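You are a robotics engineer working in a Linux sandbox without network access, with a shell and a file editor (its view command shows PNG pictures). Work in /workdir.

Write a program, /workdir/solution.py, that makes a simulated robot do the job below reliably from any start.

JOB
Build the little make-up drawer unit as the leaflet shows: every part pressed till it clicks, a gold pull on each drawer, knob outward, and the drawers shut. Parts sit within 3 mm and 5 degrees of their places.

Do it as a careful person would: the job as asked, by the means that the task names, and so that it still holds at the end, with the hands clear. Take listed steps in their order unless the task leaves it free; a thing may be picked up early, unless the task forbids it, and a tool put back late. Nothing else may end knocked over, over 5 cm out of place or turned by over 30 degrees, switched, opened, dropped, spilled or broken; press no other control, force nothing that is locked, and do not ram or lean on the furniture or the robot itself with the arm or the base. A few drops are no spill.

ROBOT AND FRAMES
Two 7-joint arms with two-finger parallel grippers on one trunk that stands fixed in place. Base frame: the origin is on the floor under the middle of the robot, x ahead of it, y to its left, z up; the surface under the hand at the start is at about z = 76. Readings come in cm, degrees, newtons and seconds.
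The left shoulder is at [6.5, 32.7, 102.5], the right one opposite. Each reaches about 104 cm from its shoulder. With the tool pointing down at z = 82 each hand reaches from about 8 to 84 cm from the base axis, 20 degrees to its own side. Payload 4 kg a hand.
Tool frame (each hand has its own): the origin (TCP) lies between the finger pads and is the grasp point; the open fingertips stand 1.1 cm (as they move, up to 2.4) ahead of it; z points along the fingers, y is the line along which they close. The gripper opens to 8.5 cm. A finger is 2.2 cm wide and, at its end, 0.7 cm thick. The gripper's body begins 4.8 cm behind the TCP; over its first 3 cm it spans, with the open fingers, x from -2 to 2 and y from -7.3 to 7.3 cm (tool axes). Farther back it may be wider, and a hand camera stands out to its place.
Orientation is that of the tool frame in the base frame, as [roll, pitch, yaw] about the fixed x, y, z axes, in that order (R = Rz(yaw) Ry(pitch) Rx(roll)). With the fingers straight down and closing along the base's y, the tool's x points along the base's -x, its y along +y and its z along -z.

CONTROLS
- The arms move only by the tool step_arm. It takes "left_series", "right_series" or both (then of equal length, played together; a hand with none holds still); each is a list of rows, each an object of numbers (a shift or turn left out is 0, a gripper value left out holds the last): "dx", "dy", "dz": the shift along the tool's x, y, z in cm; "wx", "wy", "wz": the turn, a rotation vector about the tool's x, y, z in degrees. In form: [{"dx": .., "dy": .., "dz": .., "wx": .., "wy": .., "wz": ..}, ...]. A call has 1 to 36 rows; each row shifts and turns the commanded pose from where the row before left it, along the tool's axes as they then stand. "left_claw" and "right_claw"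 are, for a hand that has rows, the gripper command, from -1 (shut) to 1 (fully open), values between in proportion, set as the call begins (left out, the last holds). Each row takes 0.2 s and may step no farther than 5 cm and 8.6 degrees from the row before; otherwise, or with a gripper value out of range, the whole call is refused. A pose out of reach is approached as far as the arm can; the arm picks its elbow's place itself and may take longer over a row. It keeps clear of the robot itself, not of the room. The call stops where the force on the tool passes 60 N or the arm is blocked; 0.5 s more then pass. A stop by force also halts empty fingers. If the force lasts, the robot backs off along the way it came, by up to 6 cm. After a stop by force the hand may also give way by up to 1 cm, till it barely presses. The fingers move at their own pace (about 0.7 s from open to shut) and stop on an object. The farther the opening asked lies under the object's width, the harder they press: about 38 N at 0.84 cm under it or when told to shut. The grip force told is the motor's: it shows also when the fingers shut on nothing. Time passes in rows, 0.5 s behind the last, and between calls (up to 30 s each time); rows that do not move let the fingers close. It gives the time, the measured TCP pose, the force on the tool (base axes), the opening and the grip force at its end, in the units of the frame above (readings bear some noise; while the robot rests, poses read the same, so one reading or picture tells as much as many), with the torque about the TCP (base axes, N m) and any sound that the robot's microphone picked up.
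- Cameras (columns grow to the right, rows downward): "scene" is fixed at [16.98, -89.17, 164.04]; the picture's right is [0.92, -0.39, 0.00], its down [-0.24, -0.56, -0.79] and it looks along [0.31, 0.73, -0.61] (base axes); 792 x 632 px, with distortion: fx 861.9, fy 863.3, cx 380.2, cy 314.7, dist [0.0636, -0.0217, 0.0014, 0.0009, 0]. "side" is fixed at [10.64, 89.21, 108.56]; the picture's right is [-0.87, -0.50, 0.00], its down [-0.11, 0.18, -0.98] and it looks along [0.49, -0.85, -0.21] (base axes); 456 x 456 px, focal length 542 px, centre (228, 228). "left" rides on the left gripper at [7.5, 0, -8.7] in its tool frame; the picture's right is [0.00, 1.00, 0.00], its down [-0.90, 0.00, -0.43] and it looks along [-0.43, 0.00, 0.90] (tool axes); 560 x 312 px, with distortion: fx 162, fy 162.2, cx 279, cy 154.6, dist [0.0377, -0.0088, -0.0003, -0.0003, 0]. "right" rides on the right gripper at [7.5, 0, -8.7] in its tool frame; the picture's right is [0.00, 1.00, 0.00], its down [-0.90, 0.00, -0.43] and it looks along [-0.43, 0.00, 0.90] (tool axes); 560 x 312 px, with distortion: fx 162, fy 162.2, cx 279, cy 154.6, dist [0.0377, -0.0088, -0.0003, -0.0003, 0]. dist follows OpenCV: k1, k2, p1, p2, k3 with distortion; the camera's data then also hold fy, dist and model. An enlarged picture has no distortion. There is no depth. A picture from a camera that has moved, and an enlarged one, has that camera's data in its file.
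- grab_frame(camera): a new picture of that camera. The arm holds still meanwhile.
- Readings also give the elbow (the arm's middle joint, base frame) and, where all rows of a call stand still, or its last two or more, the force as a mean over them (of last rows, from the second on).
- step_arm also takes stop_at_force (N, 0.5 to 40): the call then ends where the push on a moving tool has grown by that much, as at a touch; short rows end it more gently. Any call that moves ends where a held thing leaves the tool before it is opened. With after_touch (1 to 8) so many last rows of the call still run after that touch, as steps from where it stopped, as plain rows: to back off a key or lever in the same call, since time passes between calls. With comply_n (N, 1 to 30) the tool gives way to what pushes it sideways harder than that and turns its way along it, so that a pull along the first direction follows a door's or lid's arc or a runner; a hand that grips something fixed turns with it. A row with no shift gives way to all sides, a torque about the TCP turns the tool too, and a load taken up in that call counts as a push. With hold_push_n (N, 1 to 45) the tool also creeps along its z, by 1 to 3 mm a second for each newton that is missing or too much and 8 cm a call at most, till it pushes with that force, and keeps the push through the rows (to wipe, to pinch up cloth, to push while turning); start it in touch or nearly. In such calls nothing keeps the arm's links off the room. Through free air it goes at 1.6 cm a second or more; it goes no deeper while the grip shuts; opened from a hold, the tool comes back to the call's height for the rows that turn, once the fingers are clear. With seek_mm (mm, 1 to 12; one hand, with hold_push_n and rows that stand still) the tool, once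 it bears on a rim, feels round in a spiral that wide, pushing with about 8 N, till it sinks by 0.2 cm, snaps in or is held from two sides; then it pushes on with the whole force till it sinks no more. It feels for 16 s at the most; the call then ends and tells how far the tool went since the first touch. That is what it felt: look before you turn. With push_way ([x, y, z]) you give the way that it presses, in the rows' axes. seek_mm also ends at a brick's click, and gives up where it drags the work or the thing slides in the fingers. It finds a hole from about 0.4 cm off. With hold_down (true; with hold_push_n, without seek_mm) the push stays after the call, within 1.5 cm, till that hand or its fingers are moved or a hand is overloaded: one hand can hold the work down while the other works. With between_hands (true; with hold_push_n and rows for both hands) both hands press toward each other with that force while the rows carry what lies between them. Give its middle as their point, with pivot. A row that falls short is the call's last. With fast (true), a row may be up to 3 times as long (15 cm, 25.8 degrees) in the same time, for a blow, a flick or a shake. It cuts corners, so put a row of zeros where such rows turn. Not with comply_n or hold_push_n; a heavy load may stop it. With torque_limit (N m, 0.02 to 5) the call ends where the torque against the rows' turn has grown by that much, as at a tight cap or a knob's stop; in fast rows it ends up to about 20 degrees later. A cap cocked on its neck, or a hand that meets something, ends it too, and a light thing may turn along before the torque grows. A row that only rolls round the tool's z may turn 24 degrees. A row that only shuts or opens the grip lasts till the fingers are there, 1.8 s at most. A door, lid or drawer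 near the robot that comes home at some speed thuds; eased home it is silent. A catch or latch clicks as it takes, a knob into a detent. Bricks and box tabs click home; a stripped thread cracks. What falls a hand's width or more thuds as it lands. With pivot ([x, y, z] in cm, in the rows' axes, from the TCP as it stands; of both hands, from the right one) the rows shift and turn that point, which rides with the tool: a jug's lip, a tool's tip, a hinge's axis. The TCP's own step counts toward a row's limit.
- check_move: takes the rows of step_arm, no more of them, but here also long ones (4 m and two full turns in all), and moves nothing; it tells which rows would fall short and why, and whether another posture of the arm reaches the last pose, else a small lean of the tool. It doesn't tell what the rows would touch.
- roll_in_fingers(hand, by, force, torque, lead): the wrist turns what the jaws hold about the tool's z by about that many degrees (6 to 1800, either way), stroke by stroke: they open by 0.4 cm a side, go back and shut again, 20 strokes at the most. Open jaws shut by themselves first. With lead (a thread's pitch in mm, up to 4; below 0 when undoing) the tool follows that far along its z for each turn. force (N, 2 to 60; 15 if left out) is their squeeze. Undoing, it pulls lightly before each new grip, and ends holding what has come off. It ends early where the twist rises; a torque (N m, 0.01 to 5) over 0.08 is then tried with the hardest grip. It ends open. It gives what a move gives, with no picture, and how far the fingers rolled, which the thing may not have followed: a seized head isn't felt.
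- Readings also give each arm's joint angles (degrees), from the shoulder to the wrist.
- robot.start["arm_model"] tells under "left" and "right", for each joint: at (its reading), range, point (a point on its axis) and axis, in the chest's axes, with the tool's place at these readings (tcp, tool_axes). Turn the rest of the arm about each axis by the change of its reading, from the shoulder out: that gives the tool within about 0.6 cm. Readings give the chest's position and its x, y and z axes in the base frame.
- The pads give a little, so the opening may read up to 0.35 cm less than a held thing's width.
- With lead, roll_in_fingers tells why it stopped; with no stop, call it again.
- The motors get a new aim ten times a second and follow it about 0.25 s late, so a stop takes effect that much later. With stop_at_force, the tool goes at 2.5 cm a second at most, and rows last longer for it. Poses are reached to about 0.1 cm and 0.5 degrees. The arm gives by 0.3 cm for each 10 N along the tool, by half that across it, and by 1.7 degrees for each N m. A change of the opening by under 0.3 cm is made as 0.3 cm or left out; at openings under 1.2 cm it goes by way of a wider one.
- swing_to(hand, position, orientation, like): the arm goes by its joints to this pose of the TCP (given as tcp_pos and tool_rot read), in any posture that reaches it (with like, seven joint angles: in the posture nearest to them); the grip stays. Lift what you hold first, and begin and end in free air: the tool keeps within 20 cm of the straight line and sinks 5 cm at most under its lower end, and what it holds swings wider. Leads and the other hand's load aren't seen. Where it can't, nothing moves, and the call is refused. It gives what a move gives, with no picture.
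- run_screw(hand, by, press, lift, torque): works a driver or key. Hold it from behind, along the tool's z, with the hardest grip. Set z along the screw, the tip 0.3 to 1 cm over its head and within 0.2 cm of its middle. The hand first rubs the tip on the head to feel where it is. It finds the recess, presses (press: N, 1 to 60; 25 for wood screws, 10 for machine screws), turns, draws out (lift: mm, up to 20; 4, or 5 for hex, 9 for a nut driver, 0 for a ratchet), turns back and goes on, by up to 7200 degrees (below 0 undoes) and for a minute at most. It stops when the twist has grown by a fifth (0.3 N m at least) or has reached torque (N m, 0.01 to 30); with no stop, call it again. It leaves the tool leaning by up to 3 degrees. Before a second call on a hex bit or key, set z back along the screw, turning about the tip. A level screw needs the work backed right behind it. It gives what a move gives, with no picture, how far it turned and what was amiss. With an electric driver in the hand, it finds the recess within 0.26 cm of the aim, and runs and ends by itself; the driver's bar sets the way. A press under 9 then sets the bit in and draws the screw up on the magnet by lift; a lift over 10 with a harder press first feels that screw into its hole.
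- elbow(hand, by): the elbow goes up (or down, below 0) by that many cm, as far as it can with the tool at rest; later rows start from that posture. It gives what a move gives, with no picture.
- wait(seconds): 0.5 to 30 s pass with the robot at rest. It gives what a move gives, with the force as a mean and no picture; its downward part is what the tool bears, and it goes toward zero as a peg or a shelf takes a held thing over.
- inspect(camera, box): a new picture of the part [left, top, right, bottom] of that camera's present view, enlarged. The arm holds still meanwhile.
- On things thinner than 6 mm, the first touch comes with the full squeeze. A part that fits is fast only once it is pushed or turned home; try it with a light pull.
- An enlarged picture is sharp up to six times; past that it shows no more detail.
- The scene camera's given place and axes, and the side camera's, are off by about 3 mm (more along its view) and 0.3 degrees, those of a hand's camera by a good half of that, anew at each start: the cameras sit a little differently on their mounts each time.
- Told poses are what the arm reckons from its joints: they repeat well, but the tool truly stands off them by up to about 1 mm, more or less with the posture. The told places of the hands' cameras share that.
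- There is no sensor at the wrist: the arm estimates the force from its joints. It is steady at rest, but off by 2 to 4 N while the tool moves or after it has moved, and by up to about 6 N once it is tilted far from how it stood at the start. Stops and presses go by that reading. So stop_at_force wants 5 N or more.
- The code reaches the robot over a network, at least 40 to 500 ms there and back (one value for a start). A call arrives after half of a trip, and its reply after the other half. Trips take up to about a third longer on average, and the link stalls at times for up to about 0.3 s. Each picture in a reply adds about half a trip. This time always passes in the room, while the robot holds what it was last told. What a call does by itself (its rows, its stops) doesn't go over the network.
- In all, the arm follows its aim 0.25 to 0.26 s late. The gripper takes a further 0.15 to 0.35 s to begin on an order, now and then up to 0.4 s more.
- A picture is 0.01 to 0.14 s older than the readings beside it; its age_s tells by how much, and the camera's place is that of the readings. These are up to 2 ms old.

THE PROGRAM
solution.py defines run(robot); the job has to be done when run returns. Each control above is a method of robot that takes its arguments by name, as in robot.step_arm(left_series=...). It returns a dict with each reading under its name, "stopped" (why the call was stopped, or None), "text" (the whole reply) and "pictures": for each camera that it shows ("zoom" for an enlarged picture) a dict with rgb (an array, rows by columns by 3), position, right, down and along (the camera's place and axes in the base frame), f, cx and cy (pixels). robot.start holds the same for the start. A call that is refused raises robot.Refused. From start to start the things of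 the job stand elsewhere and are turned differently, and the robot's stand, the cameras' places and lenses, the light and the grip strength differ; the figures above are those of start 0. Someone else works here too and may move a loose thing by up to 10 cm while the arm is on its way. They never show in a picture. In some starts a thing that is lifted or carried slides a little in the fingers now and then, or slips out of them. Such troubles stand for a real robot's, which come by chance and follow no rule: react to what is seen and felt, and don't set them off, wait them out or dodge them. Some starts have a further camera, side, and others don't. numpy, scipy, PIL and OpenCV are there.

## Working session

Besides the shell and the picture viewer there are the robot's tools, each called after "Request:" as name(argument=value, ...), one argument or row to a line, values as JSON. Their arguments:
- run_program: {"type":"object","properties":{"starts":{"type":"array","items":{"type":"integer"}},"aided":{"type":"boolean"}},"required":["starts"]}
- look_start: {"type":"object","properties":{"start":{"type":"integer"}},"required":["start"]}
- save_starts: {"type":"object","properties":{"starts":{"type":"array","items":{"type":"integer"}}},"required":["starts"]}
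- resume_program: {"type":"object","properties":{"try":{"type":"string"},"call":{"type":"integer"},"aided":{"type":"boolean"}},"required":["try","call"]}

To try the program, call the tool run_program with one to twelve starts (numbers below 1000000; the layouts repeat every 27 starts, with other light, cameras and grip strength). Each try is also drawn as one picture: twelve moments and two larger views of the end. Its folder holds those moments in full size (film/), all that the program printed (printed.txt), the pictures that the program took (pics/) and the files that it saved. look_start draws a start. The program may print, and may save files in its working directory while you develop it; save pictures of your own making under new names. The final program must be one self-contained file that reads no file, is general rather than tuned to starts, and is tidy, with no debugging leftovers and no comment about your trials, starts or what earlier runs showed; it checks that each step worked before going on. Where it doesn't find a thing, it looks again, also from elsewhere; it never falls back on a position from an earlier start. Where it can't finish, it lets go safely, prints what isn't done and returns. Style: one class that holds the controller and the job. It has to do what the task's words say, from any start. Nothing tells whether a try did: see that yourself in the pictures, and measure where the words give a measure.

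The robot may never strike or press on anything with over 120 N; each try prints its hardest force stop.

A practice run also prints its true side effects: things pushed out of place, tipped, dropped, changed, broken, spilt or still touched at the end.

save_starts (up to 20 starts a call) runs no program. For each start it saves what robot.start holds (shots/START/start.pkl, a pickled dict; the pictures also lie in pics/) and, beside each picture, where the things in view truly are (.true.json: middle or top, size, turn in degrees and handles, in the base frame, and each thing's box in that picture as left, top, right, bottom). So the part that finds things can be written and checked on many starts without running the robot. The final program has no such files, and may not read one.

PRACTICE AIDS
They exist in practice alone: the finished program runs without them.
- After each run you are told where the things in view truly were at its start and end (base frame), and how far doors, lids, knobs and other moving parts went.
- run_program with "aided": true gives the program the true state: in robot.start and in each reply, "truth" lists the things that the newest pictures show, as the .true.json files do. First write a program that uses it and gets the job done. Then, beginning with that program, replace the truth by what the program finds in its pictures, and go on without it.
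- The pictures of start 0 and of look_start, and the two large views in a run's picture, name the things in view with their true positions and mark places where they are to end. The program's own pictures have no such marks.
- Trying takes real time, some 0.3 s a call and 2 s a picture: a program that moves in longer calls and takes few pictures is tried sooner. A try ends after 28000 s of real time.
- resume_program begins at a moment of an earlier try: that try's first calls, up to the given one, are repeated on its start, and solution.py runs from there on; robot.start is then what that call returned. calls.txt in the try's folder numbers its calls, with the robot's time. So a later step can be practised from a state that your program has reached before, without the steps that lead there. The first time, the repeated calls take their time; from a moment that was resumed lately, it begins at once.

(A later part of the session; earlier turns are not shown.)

```bash
cd /workdir && sed -n 1,400p src/d_ctrl.py
```

```text
# ---------------------------------------------------------------- the job

SIDE_SEATS = [shift(-0.6, 5.75, 0.6), shift(-0.6, -5.75, 0.6)]
BACK_SEAT = shift(4.55, 0, 0.6)
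DRAWER_SEATS = [shift(-0.4, 0, z) for z in (1.6, 5.1, 8.6)]
PULL_SEAT = shift(-5.175, 0, 2.2)
TRAY_SEAT = shift(0, 0, 11.9)
DIVIDER_SEAT = shift(0, 0, 1.3)

# How deep a part goes into its seat, the corner that goes in first, and the way that it is then drawn along.
JOINTS = {'side': Record(force=42, depth=1.0, corner=np.array([-4.5, 0, 0]), way=np.array([-1, 0, 0])),
          'back': Record(force=42, depth=1.0, corner=np.array([0, 6.0, 0]), way=np.array([0, 1, 0])),
          'tray': Record(force=6, depth=0.9, corner=np.array([-5.1, 0, 0]), way=np.array([1, 0, 0])),
          'divider': Record(force=35, depth=1.9, corner=np.array([5.15, 0, 0]), way=np.array([1, 0, 0])),
          'pull': Record(force=17, depth=1.6)}
SYMMETRIES = {'side': [HALF_TURN], 'back': [HALF_TURN], 'divider': [HALF_TURN]}

# In front of the plinth: where a drawer stands while it gets its pull, and the space that it needs to go in.
APRON = shift(-12.5)
APRON_SPACE = np.reshape([-21.5, -5.7, -6.5, 6.5, -1, 12], (1, 3, 2))
BACK_SPACE = np.reshape([4.6, 6.2, -21, 6.5, 2, 18], (1, 3, 2))

# The kit's board: how high it lies, and where its racks and the leaflet stand on it.
BOARD_HEIGHT = 76.9
RACKED = {'side 1': shift(6.2, -30.4), 'side 2': shift(6.2, -35.9), 'back': shift(7.8, -19.5),
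          'divider': shift(-6.2, -33.5)}
FIXTURES = {'board': np.eye(4), 'table': shift(z=-0.9), 'leaflet': shift(13.15, 0, -0.9) @ turn(y=28)}
SCATTERED = {'plinth': ['plinth'], 'drawer': ['drawer 1', 'drawer 2', 'drawer 3'], 'tray': ['tray'],
             'pull': ['pull 1', 'pull 2', 'pull 3']}
MOVABLE = ('drawer', 'tray', 'pull')

# How a pull can be set down, the most useful way first.
PULL_STANCES = [np.eye(4), shift(z=0.275) @ turn(y=90), shift(z=0.4) @ turn(x=90), shift(z=0.4) @ turn(x=-90), OVER]

STIFFNESS = 14.0
LOOKING = turn(y=-15) @ HALF_TURN @ DOWN
READY_JOINTS = [-5, 15, -25, 95, 5, 70, -30]


class DrawerUnitBuilder:
    """Moves the two arms, keeps track of where the parts are, and builds the unit.

    One hand works at a time while the other waits beside the unit and lends its camera. A RuntimeError is a setback:
    the parts are looked for anew and the step is tried again.
    """

    def __init__(self, robot):
        self.robot = robot
        self.readings = dict(robot.start)
        self.lenses = {hand: robot.start['pictures'][hand] for hand in SIDES}
        self.aims = {hand: self.tool(hand) for hand in SIDES}
        self.parks = {hand: shift(38, 44 * side, 110) @ HALF_TURN @ DOWN for hand, side in SIDES.items()}
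        self.mounts = {hand: np.zeros(3) for hand in SIDES}
        self.poses = {}
        self.former = {}
        self.fitted = {}
        self.hand = self.holder = self.load = self.grip = self.subject = self.origin = None
        self.width = 0.0
        self.clicked = False

    # ------------------------------------------------------------ what is where

    def family(self, name):
        """A part and all that is fitted to it."""
        return [name] + [m for child, (base, _) in self.fitted.items() if base == name for m in self.family(child)]

    def root(self, name):
        return self.root(self.fitted[name][0]) if name in self.fitted else name

    def loose(self, *kinds):
        return [name for name in self.poses if kind_of(name) in kinds and name not in self.fitted]

    def put(self, name, pose):
        self.poses[name] = pose
        for child, (base, seat) in self.fitted.items():
            if base == name:
                self.put(child, pose @ seat)

    def attach(self, name, base, seat):
        self.fitted[name] = base, seat
        self.put(base, self.poses[base])

    def forget(self, name):
        for member in self.family(name):
            self.poses.pop(member, None)

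    def doubt(self, name):
        """Has a part looked for anew."""
        self.former[name] = self.poses[name]
        self.forget(name)

    def bodies(self, name, pose):
        """The boxes and poses of a part's family, were the part at pose."""
        change = pose @ inverse(self.poses[name])
        return [(shape_of(member).boxes, change @ self.poses[member]) for member in self.family(name)]

    def things(self, without=()):
        return [(shape_of(name).boxes, pose) for name, pose in self.poses.items() if name not in without]

    def outline(self, name):
        return np.vstack([carry(self.poses[member], shape_of(member).corners) for member in self.family(name)])

    # ------------------------------------------------------------ moving

    def call(self, control, **arguments):
        reply = getattr(self.robot, control)(**arguments)
        self.readings.update(reply)
        self.clicked |= any(line.startswith('heard') and 'snap' in line for line in reply['text'].splitlines())
        if self.load:
            self.put(self.load, self.tool(self.holder) @ self.grip)
        return reply

    def tool(self, hand=None):
        hand = hand or self.hand
        pose = shift(*self.readings[hand + '_tcp_pos'])
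        pose[:3, :3] = Rotation.from_euler('xyz', self.readings[hand + '_tool_rot'], degrees=True).as_matrix()
        return pose

    def force(self):
        return np.array(self.readings[self.hand + '_ft_force'])

    def opening(self, hand=None):
        return self.readings[(hand or self.hand) + '_width']

    def path(self, goals, pace=4.0):
        """Poses in short steps through the goals, turning the way round that the wrist allows."""
        poses = [self.aims[self.hand]]
        twist = -SIDES[self.hand] * self.readings[self.hand + '_joint angles'][6]
        for goal in goals:
            start = poses[-1]
            (lean0, heading0), (lean1, heading1) = lean_and_heading(start), lean_and_heading(goal)
            swing, new_twist = wrap(heading1 - heading0), posture(self.hand, goal)[2]
            distance, angle = gap_between(start, goal)
            if angle > 20 or distance > 20:
                swing += 360 * np.round((new_twist - twist - swing) / 360)
                twist = new_twist
            count = max(1, distance / pace, (abs(swing) + np.linalg.norm(lean1 - lean0)) / min(8.4, 4 * pace))
            for t in np.linspace(0, 1, int(np.ceil(count)) + 1)[1:]:
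                poses.append(within_reach(self.hand, shift(*(place_of(start) * (1 - t) + place_of(goal) * t))
                                          @ turn(*(lean0 * (1 - t) + lean1 * t)) @ turn(z=heading0 + swing * t) @ DOWN))
        return poses

    def move(self, *goals, pace=4.0, opening=None, rest=1, **options):
        """Moves the hand through the goals and lets it settle for rest rows. Tells why it stopped short, if it did."""
        hand = self.hand
        poses = self.path(goals, pace)
        poses += poses[-1:] * rest
        if opening is not None:
            options[hand + '_claw'] = float(np.clip(2 * opening / FULL_OPENING - 1, -1, 1))
        for first in range(0, len(poses) - 1, 36):
            part = poses[first:first + 37]
            steps = [inverse(a) @ b for a, b in zip(part, part[1:])]
            rows = [dict(zip(('dx', 'dy', 'dz', 'wx', 'wy', 'wz'), map(float, [*place_of(s), *rotvec_of(s)])))
                    for s in steps]
            reply = self.call('step_arm', **{hand + '_series': rows}, **options)
            short = reply['stopped'] or ('out of reach' in reply['text'] and 'out of reach')
            self.aims[hand] = self.tool() if short else part[-1]
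            if self.holder == hand and (self.opening() < 0.5 * self.width or 'left the tool' in (short or '')):
                self.subject, self.load, self.holder = self.load, None, None
                raise RuntimeError(f'the {kind_of(self.subject)} slipped out of the fingers')
            if short:
                return short
        return None

    def go(self, *goals, **options):
        """A move that has to arrive."""
        short = self.move(*goals, **{'rest': 2, **options})
        if short:
            raise RuntimeError(f'the {self.hand} hand was stopped on its way ({short})')

    def nudge(self, way, **options):
        return self.move(shift(*way) @ self.aims[self.hand], **{'pace': 0.4, **options})

    def resync(self):
        """In free air: takes up any large gap between the pose thought to be commanded and the measured one."""
        distance, angle = gap_between(self.aims[self.hand], self.tool())
        if distance > 0.2 or angle > 1:
            goal, self.aims[self.hand] = self.aims[self.hand], self.tool()
            self.move(goal, pace=1.5, rest=2)

    def creep(self, poses):
        """Brings the held part to each pose in turn, making up for what the joints' friction left of the step before."""
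        lead, twist = np.zeros(3), np.zeros(3)
        for pose in poses:
            goal = pose @ inverse(self.grip)
            self.move(shift(*place_of(goal) + lead) @ turn(*twist) @ shift(*-place_of(goal)) @ goal, pace=0.5)
            lead += 0.8 * (place_of(goal) - place_of(self.tool()))
            twist += 0.7 * rotvec_of(goal @ inverse(self.tool()))
            self.note('creep', inverse(self.tool() @ self.grip) @ pose)

    def follow(self, start, *poses, pace=0.2):
        """Moves the held part on from start, where creeping has left it, with the same allowance for friction."""
        hold = inverse(start) @ self.aims[self.hand]
        self.move(*(pose @ hold for pose in poses), pace=pace)
        self.note('follow', inverse(poses[-1]) @ self.poses[self.load], self.force())

    def travel(self, goal, opening=None):
        """Goes up, across and down to a pose, no higher than it takes to clear everything."""
        start, load = self.aims[self.hand], self.holder == self.hand and self.load
        boxes = hand_boxes(max(self.opening(), opening or 0))
        things = self.things(without=self.family(load) if load else ())

        def is_clear(tool):
            return room([(boxes, tool)], things) > 1.5 and not (load and room(self.bodies(load, tool @ self.grip), things) < 2.2)

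        def routes():
            for height in np.arange(min(start[2, 3], goal[2, 3]), 125, 1.5):
                ends = [shift(z=max(0, height - end[2, 3])) @ end for end in (start, goal)]
                rise = len(self.path(ends[:1], 2.0))
                across = self.path(ends, 2.0)[rise - 1:]
                yield ends, across
                middle = across[len(across) // 2]
                aside = min(0, self.poses['board'][0, 3] - 6.5 - (middle @ self.grip)[0, 3]) if load else 0
                if aside:
                    bent = [ends[0], shift(aside) @ middle, ends[1]]
                    yield bent, self.path(bent, 2.0)[rise - 1:]

        route = next((route for route, poses in routes() if all(map(is_clear, poses))), None)
        if route is None:
            raise RuntimeError(f'the {self.hand} hand finds no free way')
        self.go(*route, goal, pace=3.0 if load else 4.0, opening=opening)

    def park(self):
        self.travel(self.parks[self.hand], None if self.holder == self.hand else 0)

    def unwind(self):
        """Swings the arm to its parking pose, in the posture that leaves its joints the most play."""
        park = self.parks[self.hand]
        angles = Rotation.from_matrix(park[:3, :3]).as_euler('xyz', degrees=True)
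        self.call('swing_to', hand=self.hand, position=place_of(park).tolist(), orientation=angles.tolist(),
                  like=READY_JOINTS)
        self.aims[self.hand] = park

    def use(self, hand):
        if self.hand not in (None, hand):
            self.park()
        self.hand = hand

    # ------------------------------------------------------------ looking

    def look(self, points, margin=1.0, hand=None):
        """An enlarged picture from a hand's camera that shows the points with a margin round them."""
        hand = hand or self.hand
        tool, lens = self.tool(hand), self.lenses[hand]
        local = (carry(inverse(tool), points) - CAMERA_MOUNT) @ CAMERA_AXES.T
        depth = np.maximum(local[:, 2:], 1.0)
        flat = np.vstack([(local[:, :2] - margin) / depth, (local[:, :2] + margin) / depth]).clip(-2, 2)
        size = np.array(lens['rgb'].shape[1::-1], float)
        pixels = np.clip(lens['f'] * flat + (lens['cx'], lens['cy']), 0, size)
        half = size / 2 * np.clip(np.max(np.ptp(pixels, axis=0) / size), 1 / 6, 1)
        middle = np.clip((pixels.min(0) + pixels.max(0)) / 2, half, size - half)
        reply = self.call('inspect', camera=hand, box=[float(v) for v in (*(middle - half), *(middle + half))])
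        picture = reply['pictures']['zoom']
        view = view_of(picture, tool[:3, :3] @ self.mounts[hand])
        mount = np.eye(4)
        mount[:3, :3] = view.axes.T @ CAMERA_AXES
        view.tool = shift(*picture['position']) @ mount @ shift(*-CAMERA_MOUNT)
        other = OTHER_HAND[hand]
        view.blockers = [(hand_boxes(self.opening(hand) + 0.1)[:7] + (-0.05, 0.05), view.tool),
                         (hand_boxes(self.opening(other)) + (-0.1, 0.1), self.tool(other))]
        return view

    def look_at(self, name, margin=1.0, hand=None):
        return self.look(self.outline(name), margin, hand)

    def calibrate(self, station):
        """Finds how the camera sits on its mount, from where it sees the open fingers before changing backgrounds."""
        outline, views = pad_outline(), []
        for heading in (30, -25, 12):
            self.go(station @ turn(z=heading), opening=FULL_OPENING)
            view = self.look(carry(self.tool(), outline.points), 0.6)
            view.blockers = []
            views.append(moved(view, inverse(view.tool)))
        pose, share = fit(views, outline, np.eye(4), (0.2, 0.2, 0.2, 0, 0, 0))
        self.note('cal', self.hand, -place_of(pose), share)
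        if share > 0.7:
            self.mounts[self.hand] = -place_of(pose)

    def measure(self, name, views, spread, pivot=None, tries=2000):
        """Fits a part, with all that is fitted to it, to the views, starting from where it is thought to be."""
        members, pose = self.family(name), self.poses[name]
        shape = joined([shape_of(m) for m in members], [inverse(pose) @ self.poses[m] for m in members])
        found, share = fit(views, shape, pose, spread, pivot, self.things(without=(*members, *FIXTURES)), tries)
        frame = pose if pivot is None else pivot
        if tries >= 2000: self.note('measure', name, len(views), inverse(frame) @ found @ inverse(pose) @ frame, share)
        return found, share

    def correct(self, name, views, spread, pivot=None):
        """Takes over a part's measured pose."""
        pose, share = self.measure(name, views, spread, pivot)
        if share < 0.42:
            self.subject = name
            raise RuntimeError(f'the {kind_of(name)} is not where it was')
        self.put(name, pose)

    def sight(self, base, doubt=1.0, covered=False):
        """Measures the held part and its base with both hands' cameras; a covered base keeps its last measure."""
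        name, watcher = self.load, OTHER_HAND[self.hand]
        margin = 0.6 + doubt / 2
        views = [self.look_at(name, margin)]
        if not covered:
            self.correct(base, [self.look_at(base, margin), *views], (0.2 * doubt, 0.2 * doubt, 0.08, 0.3, 0.3, doubt))
        seen, share = self.measure(base, [self.look_at(base, margin, watcher)], (0.25, 0.25, 0.25, 0.25, 0.25, 0.25))
        if share > 0.5:
            views.append(moved(self.look_at(name, margin, watcher), self.poses[base] @ inverse(seen)))
        self.correct(name, views, (0.2 * doubt, 0.04, 0.2 * doubt, 0.5, 1.2 * doubt, 0.4), self.tool() @ shift(z=1.4))
        self.grip = inverse(self.tool()) @ self.poses[name]

    # ------------------------------------------------------------ finding the parts

    def ready_arms(self):
        for self.hand in SIDES:
            self.unwind()
        for hand, side in SIDES.items():
            self.use(hand)
            self.calibrate(shift(50, 24 * side, 108) @ LOOKING)

    def overview(self, middle, depth, variant):
        """Pictures from above of the strip that runs left and right of middle; each variant from other places."""
        views = []
        for hand in sorted(SIDES, key=lambda h: h != self.hand):
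            self.use(hand)
            for y in SIDES[hand] * np.array([10, 31]) + (0, 7, -7)[variant]:
                self.travel(middle @ shift(-9 - 2 * variant, y, 31) @ LOOKING)
                views.append(self.look(carry(middle, [(-depth / 2, y, 0), (depth / 2, y, 0)]), 0))
        return views

    def find_fixtures(self, variant):
        """Finds the board, and with it the racks, the panels in them and the leaflet."""
        views = self.overview(shift(60, 0, BOARD_HEIGHT), 48, variant)
        board, share = fit(views, SHAPES['board'], find_board(views, BOARD_HEIGHT), (0.4, 0.4, 0.1, 0, 0, 0.5))
        self.note('board', board, share)
        if share < 0.3:
            return
        self.poses.update({name: board @ place for name, place in {**FIXTURES, **RACKED}.items()})
        self.poses.update({'rack ' + name: self.poses[name] @ turn(z=90 * (name == 'back')) for name in RACKED})
        self.parks = {hand: board @ shift(-24, 38 * side, 29) @ turn(x=-20 * side) @ turn(z=70 * side - 180) @ DOWN
                      for hand, side in SIDES.items()}

    def close_views(self, spot, radius, variant):
        """Two pictures of a spot from nearby."""
        x, y, _ = place_of(spot)
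        self.use(OTHER_HAND[self.holder] if self.holder else 'left' if y > self.poses['board'][1, 3] - 8 else 'right')
        views = []
        for way in (-1, 1):
            self.travel(shift(min(x, 76) - 9 + (0, 3, -3)[variant] * way, y + 7 * way, BOARD_HEIGHT + 22) @ LOOKING)
            views.append(self.look([place_of(spot)], radius))
        return views

    def examine(self, names, spot, variant):
        """Looks closely whether one of the named parts lies at a spot, and how. If so, its pose is kept."""
        kind = kind_of(names[0])
        views = self.close_views(spot, 3.2 if kind == 'pull' else 8.5, variant)
        if kind == 'pull':
            starts, spread = resting_poses(spot, self.poses['board']), (0.3, 0.3, 0.2, 4, 4, 6)
        else:
            starts, spread = [spot, spot @ HALF_TURN], (0.3, 0.3, 0.25, 3, 3, 1.5)

        def trial(name, start, tries):
            self.put(name, start)
            pose, share = self.measure(name, views, spread, shift(*place_of(start)), tries)
            self.forget(name)
            return share + 0.04 * (len(self.family(name)) - 1), name, pose

        rough = [trial(name, start, 500) for name in {len(self.family(n)): n for n in names}.values() for start in starts]
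        rough.sort(key=lambda t: -t[0])
        fine = sorted((trial(name, pose, 1500) for _, name, pose in rough[:6]), key=lambda t: -t[0])
        share, name, pose = fine[0]
        self.note('examined', name, spot, pose, share, [round(float(t[0]), 2) for t in fine if gap_between(t[2], pose)[1] > 20])
        if share > 0.53 and room([(shape_of(name).boxes, pose)], self.things(without=FIXTURES)) > -0.4:
            self.put(name, self.likelier_way_up(names, pose) if kind == 'pull' else pose)

    def likelier_way_up(self, names, pose):
        """A pull looks the same upside down. Its top is taken to be where it was, or else up or off the board."""
        top = 0.3 * (unit(way_out(pose, self.poses['board'])) + (0, 0, 1))
        known = [name for name in names if name in self.former]
        if known:
            top += self.former.pop(min(known, key=lambda n: gap_between(self.former[n], pose)[0]))[:3, 2]
        return pose if pose[:3, 2] @ top > 0 else pose @ OVER

    def find_scattered(self, variant):
        """Checks that the loose parts lie where they were, and looks for those that do not. Gives the missing ones."""
        board = self.poses['board']
        views = self.overview(board, 38, variant)
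        spots = {kind: find_gold(views, board[2, 3]) if kind == 'pull' else find_rims(views, kind, board[2, 3])
                 for kind, names in SCATTERED.items() if set(names) - set(self.fitted)}
        for name in self.loose(*SCATTERED):
            kind, pose = kind_of(name), self.poses[name]
            if kind == 'plinth' and len(self.family(name)) > 1:
                self.correct(name, views, (0.5, 0.5, 0.05, 0.1, 0.1, 2))
            elif not any(np.linalg.norm((pose - spot)[:2, 3]) < 1 and
                         (kind == 'pull' or abs(wrap(2 * (yaw_of(pose) - yaw_of(spot)))) < 12) for spot in spots[kind]):
                self.note('lost', name)
                self.doubt(name)

        def missing(kind):
            return [name for name in SCATTERED[kind] if name not in self.poses]

        for kind in spots:
```

```bash
cd /workdir && sed -n 400,800p src/d_ctrl.py
```

```text
        for kind in spots:
            near = (spot for spot in spots[kind] if (np.abs((spot - board)[:2, 3]) < (21, 51)).all())
            free = (spot for spot in near if room([(SHAPES[kind].bounds[None], spot)], self.things(FIXTURES)) > -0.9)
            for spot in itertools.islice(free, len(missing(kind)) + 3):
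                if missing(kind):
                    self.examine(missing(kind), spot, variant)
        return [name for kind in spots for name in missing(kind)]

    def survey(self):
        for variant in range(3):
            if 'board' not in self.poses:
                self.find_fixtures(variant)
            missing = self.find_scattered(variant) if 'board' in self.poses else ['board']
            if not missing:
                return
        raise RuntimeError(f'a {kind_of(missing[0])} is not to be found')

    # ------------------------------------------------------------ grasping

    def choose_grasp(self, name, targets, grasps=None):
        """The best way to take a part from where it is to one of the targets, or None."""
        pose = self.poses[name]
        ends = list(itertools.product(targets, (np.eye(4), *SYMMETRIES.get(kind_of(name), ()))))
        top = max((p[2, 3] for p in (pose, *targets))) + 4.5

        def effort_at(hand, part, grasp):
            return sum(effort(hand, shift(z=z - part[2, 3]) @ part @ grasp.pose) for z in (part[2, 3], top)) / 2

        options = []
        for grasp, hand in itertools.product(grasps or GRASPS[kind_of(name)], [self.holder] if self.load else SIDES):
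            cost = grasp.cost + effort_at(hand, pose, grasp) + 0.5 * (hand != self.hand)
            for rank, (target, symmetry) in enumerate(ends if cost < np.inf else ()):
                total = cost + effort_at(hand, target @ symmetry, grasp) + 0.02 * rank
                if total < np.inf:
                    options.append(Record(cost=total, hand=hand, grasp=grasp, target=target, symmetry=symmetry))
        idle = {hand: [(hand_boxes(0) + (-4, 4), self.parks[OTHER_HAND[hand]])] for hand in SIDES}
        everything, others = self.things(), self.things(without=self.family(name))
        best, rooms = None, {}
        for option in sorted(options, key=lambda o: o.cost):
            if best and option.cost > best.cost:
                break
            grasp, key, end = option.grasp, (id(option.grasp), option.hand), option.target @ option.symmetry
            if key not in rooms:
                rooms[key] = [hand_room(pose @ grasp.pose, grasp.width, play, everything + idle[option.hand])
                              for play in (0.9, 0.55)]
            if max(rooms[key]) > 0.05:
                end_room = hand_room(end @ grasp.pose, grasp.width, 0.55,
                                     others + self.bodies(name, end) + idle[option.hand])
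                option.play = 0.9 if rooms[key][0] > 0.19 else 0.55
                option.cost += 20 * (max(0, 0.2 - max(rooms[key])) + max(0, 0.2 - end_room)) + 2 * (0.9 - option.play)
                if end_room > 0.05 and (not best or option.cost < best.cost):
                    best = option
        return best

    def approach(self, name, plan):
        """Brings the hand near to its grasp and measures the part from there. Gives the pose of the grasp."""
        grasp, self.subject, self.width = plan.grasp, name, plan.grasp.width
        self.note('PLAN', name, plan.hand, plan.cost, plan.play, grasp.pose)
        self.use(plan.hand)
        self.travel(self.poses[name] @ grasp.pose @ shift(z=-4.5), grasp.width and grasp.width + 2 * plan.play)
        self.correct(self.root(name), [self.look_at(self.root(name))], (0.3, 0.3, 0.1, 0.7, 0.7, 2))
        return self.poses[name] @ grasp.pose

    def pick(self, name, plan):
        grasp, tool = plan.grasp, self.approach(name, plan)
        self.go(tool @ shift(z=-3), tool, pace=1.0, stop_at_force=12)
        slip = inverse(self.tool()) @ tool
        self.move(opening=0, rest=5)
        if not -0.2 < self.opening() - grasp.width < 0.3:
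            raise RuntimeError(f'the fingers missed the {kind_of(name)}')
        self.grip = shift(slip[0, 3], 0, slip[2, 3]) @ turn(y=rotvec_of(slip)[1]) @ inverse(plan.symmetry @ grasp.pose)
        self.origin = self.poses[name] = self.poses[name] @ inverse(plan.symmetry)
        self.load, self.holder = name, self.hand
        self.go(shift(z=2.6) @ self.aims[self.hand], pace=1.0)

    def let_go(self):
        self.load = self.holder = None
        self.move(opening=self.width + 1.1, rest=4)
        self.move(self.aims[self.hand] @ shift(z=-4.5), pace=1.5, rest=2)
        self.resync()

    def set_down(self, target):
        name = self.load
        self.travel(shift(z=3) @ target @ inverse(self.grip))
        pose, share = self.measure(name, [self.look_at(name)], (0.4, 0.04, 0.4, 0.5, 3, 0.4), self.tool() @ shift(z=1.4))
        if share > 0.5:
            self.grip = inverse(self.tool()) @ pose
        goal = target @ inverse(self.grip)
        self.move(shift(z=1.5) @ goal, shift(z=0.4) @ goal, shift(z=-0.15) @ goal, pace=0.5, stop_at_force=10)
        self.let_go()
        self.put(name, target)

    # ------------------------------------------------------------ making room

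    def free_places(self, name, spaces):
        """A few level places on the board for a part, the roomiest and nearest first."""
        shape, board = shape_of(name), self.poses['board']
        things = [(shape_of(n).bounds[None], p) for n, p in self.poses.items()
                  if n not in (*self.family(name), 'board', 'table')] + list(spaces)
        places, enough = [], 9 if kind_of(name) == 'pull' else 3
        for x, y, yaw in itertools.product(np.arange(-10.5, 11, 1.5), np.arange(-37.5, 38, 1.5), (0, 90)):
            place = shift(x, y, -shape.bounds[2, 0]) @ turn(z=yaw)
            if (np.abs(carry(place, 0.85 * shape.corners)) < SHAPES['board'].bounds[:, 1] + (-0.5, -0.5, 99)).all():
                gap = room([(shape.bounds[None], board @ place)], things)
                if gap > 0.7:
                    distance = gap_between(board @ place, self.poses[name])[0]
                    places.append((distance / 20 + yaw / 200 - min(gap, enough), board @ place))
        return [place for _, place in sorted(places, key=lambda p: p[0])[:12]]

    def plan_for(self, name, targets, grasps=None, spaces=()):
        """A way to take a part to one of the targets. If there is none, the part or a neighbour is moved first."""
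        for _ in range(5):
            plan = self.choose_grasp(name, targets, grasps)
            if plan:
                return plan
            near = [n for n in self.loose(*MOVABLE) if n not in self.family(name)]
            near.sort(key=lambda n: room(self.bodies(n, self.poses[n]), self.bodies(name, self.poses[name])))
            keep_clear = [*spaces, (shape_of(name).bounds[None] + (-3, 3), self.poses[name])]
            keep_clear += [(shape_of(name).bounds[None], target) for target in targets[:1]]
            movable = [name] * (name in self.loose(*MOVABLE)) + near[:2]
            if not any(self.put_aside(n, keep_clear) for n in movable):
                break
        raise RuntimeError(f'the {kind_of(name)} cannot be taken')

    def put_aside(self, name, spaces):
        """Moves a part to a free place outside the spaces, if it can.

        A pull is righted as far as one grasp allows; its top must not point away from the robot for the next grasp."""
        places = self.free_places(name, spaces)
        choices = [places]
        if kind_of(name) == 'pull':
            places = [place @ turn(z=yaw) for yaw in range(0, 360, 45) for place in places[:2]]
            choices = [[place @ stance for place in places if (place @ stance)[0, 2] < 0.1]
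                       for stance in PULL_STANCES if -135 < tilt_of(stance) - tilt_of(self.poses[name]) < 45]
        held = self.load and [Record(pose=inverse(self.grip), width=self.width, cost=0.0)]
        plan = next(filter(None, (self.choose_grasp(name, targets, held) for targets in choices)), None)
        if plan:
            if not held:
                self.pick(name, plan)
            self.set_down(plan.target)
        return bool(plan)

    def clear(self, boxes, without=()):
        """Takes the loose parts out of a space that is given in the plinth's frame."""
        space = [(boxes, self.poses['plinth'])]
        for _ in range(8):
            inside = [n for n in self.loose(*MOVABLE) if n not in without
                      and room(self.bodies(n, self.poses[n]), space) < 0]
            if not inside:
                return
            if not any(self.put_aside(name, space) for name in inside):
                name = inside[0]
                plan = self.plan_for(name, self.free_places(name, space), spaces=space)
                self.pick(name, plan)
                self.set_down(plan.target)
        raise RuntimeError('there is no room beside the plinth')

    # ------------------------------------------------------------ fitting

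    def height_over(self, pose):
        """How far the hand stands above where it would be with the held part at pose."""
        return self.tool()[2, 3] - (pose @ inverse(self.grip))[2, 3]

    def hook_in(self, seat, joint):
        """Dips one corner of the held part into its slot, draws it to the slot's end and lets the rest down."""
        axis = np.cross((0, 0, 1), unit(joint.corner))
        across = np.cross((0, 0, 1), joint.way)
        full_tilt = np.degrees(0.325 / np.linalg.norm(joint.corner))

        def pose(height, along=-0.3, tilt=1.0, aside=0.0):
            return (seat @ shift(*joint.corner + along * joint.way + aside * across + (0, 0, joint.depth + height))
                    @ turn(*tilt * full_tilt * axis) @ shift(*-joint.corner))

        self.creep([pose(height) for height in (1.0, 0.7, 0.45, 0.25)])
        dipped = pose(-0.4)
        self.follow(pose(0.25), dipped)
        for aside in (0.15, 0.3):
            if self.height_over(dipped) > 0.18:
                self.follow(dipped, pose(-0.4, aside=aside), pose(-0.4, aside=-aside), dipped, pace=0.1)
        if self.height_over(dipped) > 0.22:
            return False
        sunk = pose(-joint.depth, 0.1, 0)
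        self.follow(dipped, pose(-0.4, 0.1), pose(-0.55, 0.2, 0.4), pose(-0.6, 0.15, 0), sunk, pace=0.15)
        return self.height_over(seat) < 0.5

    def feel_in(self, seat, joint):
        """Lowers the held part straight into its seat, feeling round for the way in if it meets the rim."""
        self.creep([shift(z=joint.depth + height) @ seat for height in (1.0, 0.7, 0.45, 0.25)])
        calm = self.force()
        self.nudge([0, 0, -0.85], pace=0.3)
        if self.height_over(seat) > joint.depth - 0.3:
            self.move(self.tool(), pace=0.5)
            self.move(rest=10, hold_push_n=15, seek_mm=3, push_way=(-self.tool()[2, :3]).tolist())
            self.aims[self.hand] = shift(z=-max(0, (self.force() - calm)[2]) / STIFFNESS) @ self.tool()
        return self.height_over(seat) < joint.depth - 0.3

    def press(self, limit, calm):
        """Presses straight down, harder and harder, till something clicks; then eases off."""
        for _ in range(3 + limit // 4):
            push = self.force() - calm
            if self.clicked or push[2] > limit:
                break
            self.nudge([*0.03 * push[:2], -0.45])
        self.note('pressed', self.force() - calm, self.clicked)
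        self.move(self.tool(), pace=0.5)

    def mount(self, base, seat):
        """Puts the held part, which hovers near its seat in base, into that seat and presses it till it clicks."""
        name, root = self.load, self.root(base)
        joint, is_tray = JOINTS[kind_of(name)], name == 'tray'
        self.clicked = False

        def over(height):
            return shift(z=joint.depth + height) @ self.poses[base] @ seat @ inverse(self.grip)

        for _ in range(5):
            if is_tray:
                self.go(shift(*1.7 * (self.poses[name] - self.tool())[:2, 3]) @ over(3), pace=2.0)
            self.sight(root, doubt=3)
            self.go(*[over(3)] * is_tray, over(1.3), pace=1.0)
            self.sight(root, covered=is_tray)
            calm = self.force()
            entered = (self.feel_in if kind_of(name) == 'pull' else self.hook_in)(self.poses[base] @ seat, joint)
            if entered:
                self.press(joint.force, calm)
            if self.clicked or entered and is_tray:
                break
            seated = self.height_over(self.poses[base] @ seat) < 0.4
            self.go(shift(z=joint.depth + 2) @ self.tool(), pace=1.0)
            self.resync()
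            if seated and kind_of(name) == 'pull':
                self.grip, self.origin, self.poses[name] = (p @ OVER for p in (self.grip, self.origin, self.poses[name]))
                raise RuntimeError('a pull does not click that way up')
        else:
            raise RuntimeError(f'the {kind_of(name)} does not go into its seat')
        self.note('MOUNTED', name, inverse(self.poses[base] @ seat) @ self.poses[name])
        self.let_go()
        self.attach(name, base, seat)
        self.correct(root, [self.look_at(root)], (0.25, 0.25, 0.05, 0.2, 0.2, 1.5))

    def fit_part(self, name, base, seat):
        if name in self.fitted:
            return
        if name == 'back' and not self.load:
            self.clear(BACK_SPACE)
        if not self.load:
            self.pick(name, self.plan_for(name, [self.poses[base] @ seat]))
        self.use(self.holder)
        over = shift(z=JOINTS[kind_of(name)].depth + 3) @ self.poses[base] @ seat @ inverse(self.grip)
        if name == 'back':
            behind = shift(*0.8 * self.poses[base][:3, 0]) @ over
            self.travel(shift(*-14.5 * self.poses[base][:3, 1]) @ behind)
            self.go(behind, pace=2.0)
        else:
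            self.travel(over)
        self.mount(base, seat)

    def fit_tray(self):
        """Sets the tray on the panels and presses it home in its middle, where it cannot tip."""
        self.fit_part('tray', 'plinth', TRAY_SEAT)
        if not self.clicked:
            tool = self.approach('tray', self.plan_for('tray', [self.poses['tray']], TRAY_POKES))
            self.go(tool, pace=1.5)
            calm = self.force()
            self.nudge([0, 0, -1.0])
            self.press(45, calm)
            self.go(tool, tool @ shift(z=-4.5), pace=1.5)
            self.resync()
        if not self.clicked:
            raise RuntimeError('the tray does not click')

    # ------------------------------------------------------------ the drawers

    def slide_in(self, name, seat):
        """Takes a drawer by its knob and slides it into the unit."""
        def pose(out):
            return self.poses['plinth'] @ seat @ shift(-out, 0, 0.13)

        self.pick(name, self.plan_for(name, [pose(0)], KNOB_GRASPS))
        self.go(pose(12.5) @ inverse(self.grip), pace=2.0)
        for _ in range(4):
            self.sight('plinth', doubt=3)
            self.go(pose(11) @ inverse(self.grip), pace=1.0)
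            self.sight('plinth')
            self.creep([pose(out) for out in (10.7, 10.3, 10, 9.7)])
            self.follow(pose(9.7), pose(8.5), pace=0.3)
            self.sight('plinth', doubt=2)
            if (inverse(pose(0)) @ self.poses[name])[0, 3] > -9.0:
                break
            self.nudge(-3 * self.poses['plinth'][:3, 0], pace=1.0)
        else:
            raise RuntimeError('the drawer does not go in')
        self.go(pose(7) @ inverse(self.grip), pose(1.5) @ inverse(self.grip), pace=0.8)
        self.sight('plinth')
        self.creep([pose(out) @ shift(z=-0.08) for out in (0.9, 0.4, -0.1)])
        self.let_go()
        self.attach(name, 'plinth', seat)

    def stands_out(self, name):
        """How far a drawer stands out of the unit, as both hands see it from beside it."""
        self.park()
        gaps = []
        for hand in SIDES:
            view = self.look_at('plinth', hand=hand)
            seen = self.measure('plinth', [view], (0.3, 0.3, 0.25, 0.2, 0.2, 1))[0]
            pose, share = self.measure(name, [moved(view, self.poses['plinth'] @ inverse(seen))], (0.5, 0, 0, 0, 0, 0))
            gaps.append((share, -(inverse(self.poses[name]) @ pose)[0, 3]))
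        self.note('gaps', name, gaps)
        return np.average([gap for _, gap in gaps], weights=[share ** 4 + 1e-6 for share, _ in gaps])

    def shut(self, name):
        """Checks that a drawer is shut, and pushes it with the fingertips if it is not."""
        for _ in range(3):
            if self.stands_out(name) < 0.15:
                return
            tool = self.approach(name, self.plan_for(name, [self.poses[name]], DRAWER_POKES))
            self.go(tool, pace=1.5)
            self.nudge(2.15 * self.poses[name][:3, 0], pace=0.3, rest=2)
            self.go(tool, tool @ shift(z=-3), pace=1.0)
        raise RuntimeError('a drawer does not shut')

    def fit_drawer(self, seat):
        """Stands a drawer in front of the plinth, gives it a pull and slides it in."""
        name = next((n for n, (_, place) in self.fitted.items() if place is seat), None)
        if not name:
            apron = level(self.poses['plinth']) @ APRON
            name = min(self.loose('drawer'), key=lambda n: (-len(self.family(n)), gap_between(self.poses[n], apron)[0]))
            self.clear(APRON_SPACE, without=[name])
            distance, angle = gap_between(self.poses[name], apron)
            if distance > 1 or angle > 6:
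                self.pick(name, self.plan_for(name, [apron], spaces=[(APRON_SPACE, self.poses['plinth'])]))
                self.set_down(apron)
            if len(self.family(name)) == 1:
                pulls = sorted(self.loose('pull'), key=lambda n: gap_between(self.poses[n], apron)[0])
                ready = (n for n in pulls if self.choose_grasp(n, [self.poses[name] @ PULL_SEAT]))
                self.fit_part(next(ready, pulls[0]), name, PULL_SEAT)
            self.slide_in(name, seat)
        self.shut(name)

    # ------------------------------------------------------------ the whole job

    def recover(self, kinds=MOVABLE):
        """After a setback: puts a held part of the given kinds back, backs off, and doubts the part concerned."""
        self.aims[self.hand] = self.tool()
        if self.load and kind_of(self.load) in kinds:
            self.use(self.holder)
            name = self.load
            if kind_of(name) == 'drawer' and room(self.bodies(name, self.poses[name]), self.things(self.family(name))) < 0.5:
                self.go(shift(self.origin[0, 3] - self.poses[name][0, 3]) @ self.tool(), pace=1.0)
            spaces = [(APRON_SPACE, self.poses['plinth'])] * (kind_of(name) != 'drawer')
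            if kind_of(name) not in MOVABLE or not self.put_aside(name, spaces):
                self.set_down(self.origin)
            self.doubt(name)
        elif not self.load:
            self.let_go()
        if self.subject in self.loose(*MOVABLE):
            self.doubt(self.subject)

    def carry_out(self, step, look_first):
        """Tries a step till it has worked. Tells what kept it from working, if it never did."""
        for attempt in range(5):
            try:
                if attempt:
                    self.recover()
                if attempt or look_first:
                    self.survey()
                step()
                return None
            except (RuntimeError, self.robot.Refused) as setback:
                trouble = str(setback)
                self.note('SETBACK', trouble)
        return trouble

    def build(self):
        steps = [('left side panel', partial(self.fit_part, 'side 1', 'plinth', SIDE_SEATS[0]), True),
                 ('right side panel', partial(self.fit_part, 'side 2', 'plinth', SIDE_SEATS[1]), False),
                 ('back panel', partial(self.fit_part, 'back', 'plinth', BACK_SEAT), False),
                 *((f'{storey} drawer', partial(self.fit_drawer, seat), True)
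                   for storey, seat in zip(('bottom', 'middle', 'top'), DRAWER_SEATS)),
                 ('top tray', self.fit_tray, True),
                 ('divider', partial(self.fit_part, 'divider', 'tray', DIVIDER_SEAT), False),
                 ('shutting the drawers', lambda: [self.shut(name) for name in SCATTERED['drawer']], False)]
        self.ready_arms()
        for done, (label, step, look_first) in enumerate(steps):
            self.tag = label
            trouble = self.carry_out(step, look_first)
            if trouble:
                print(f'Stopped: {trouble}. Not done:', ', '.join(step[0] for step in steps[done:]))
                self.recover(kinds=SHAPES)
                break
        self.park()

    def note(self, *a):
        pass
```

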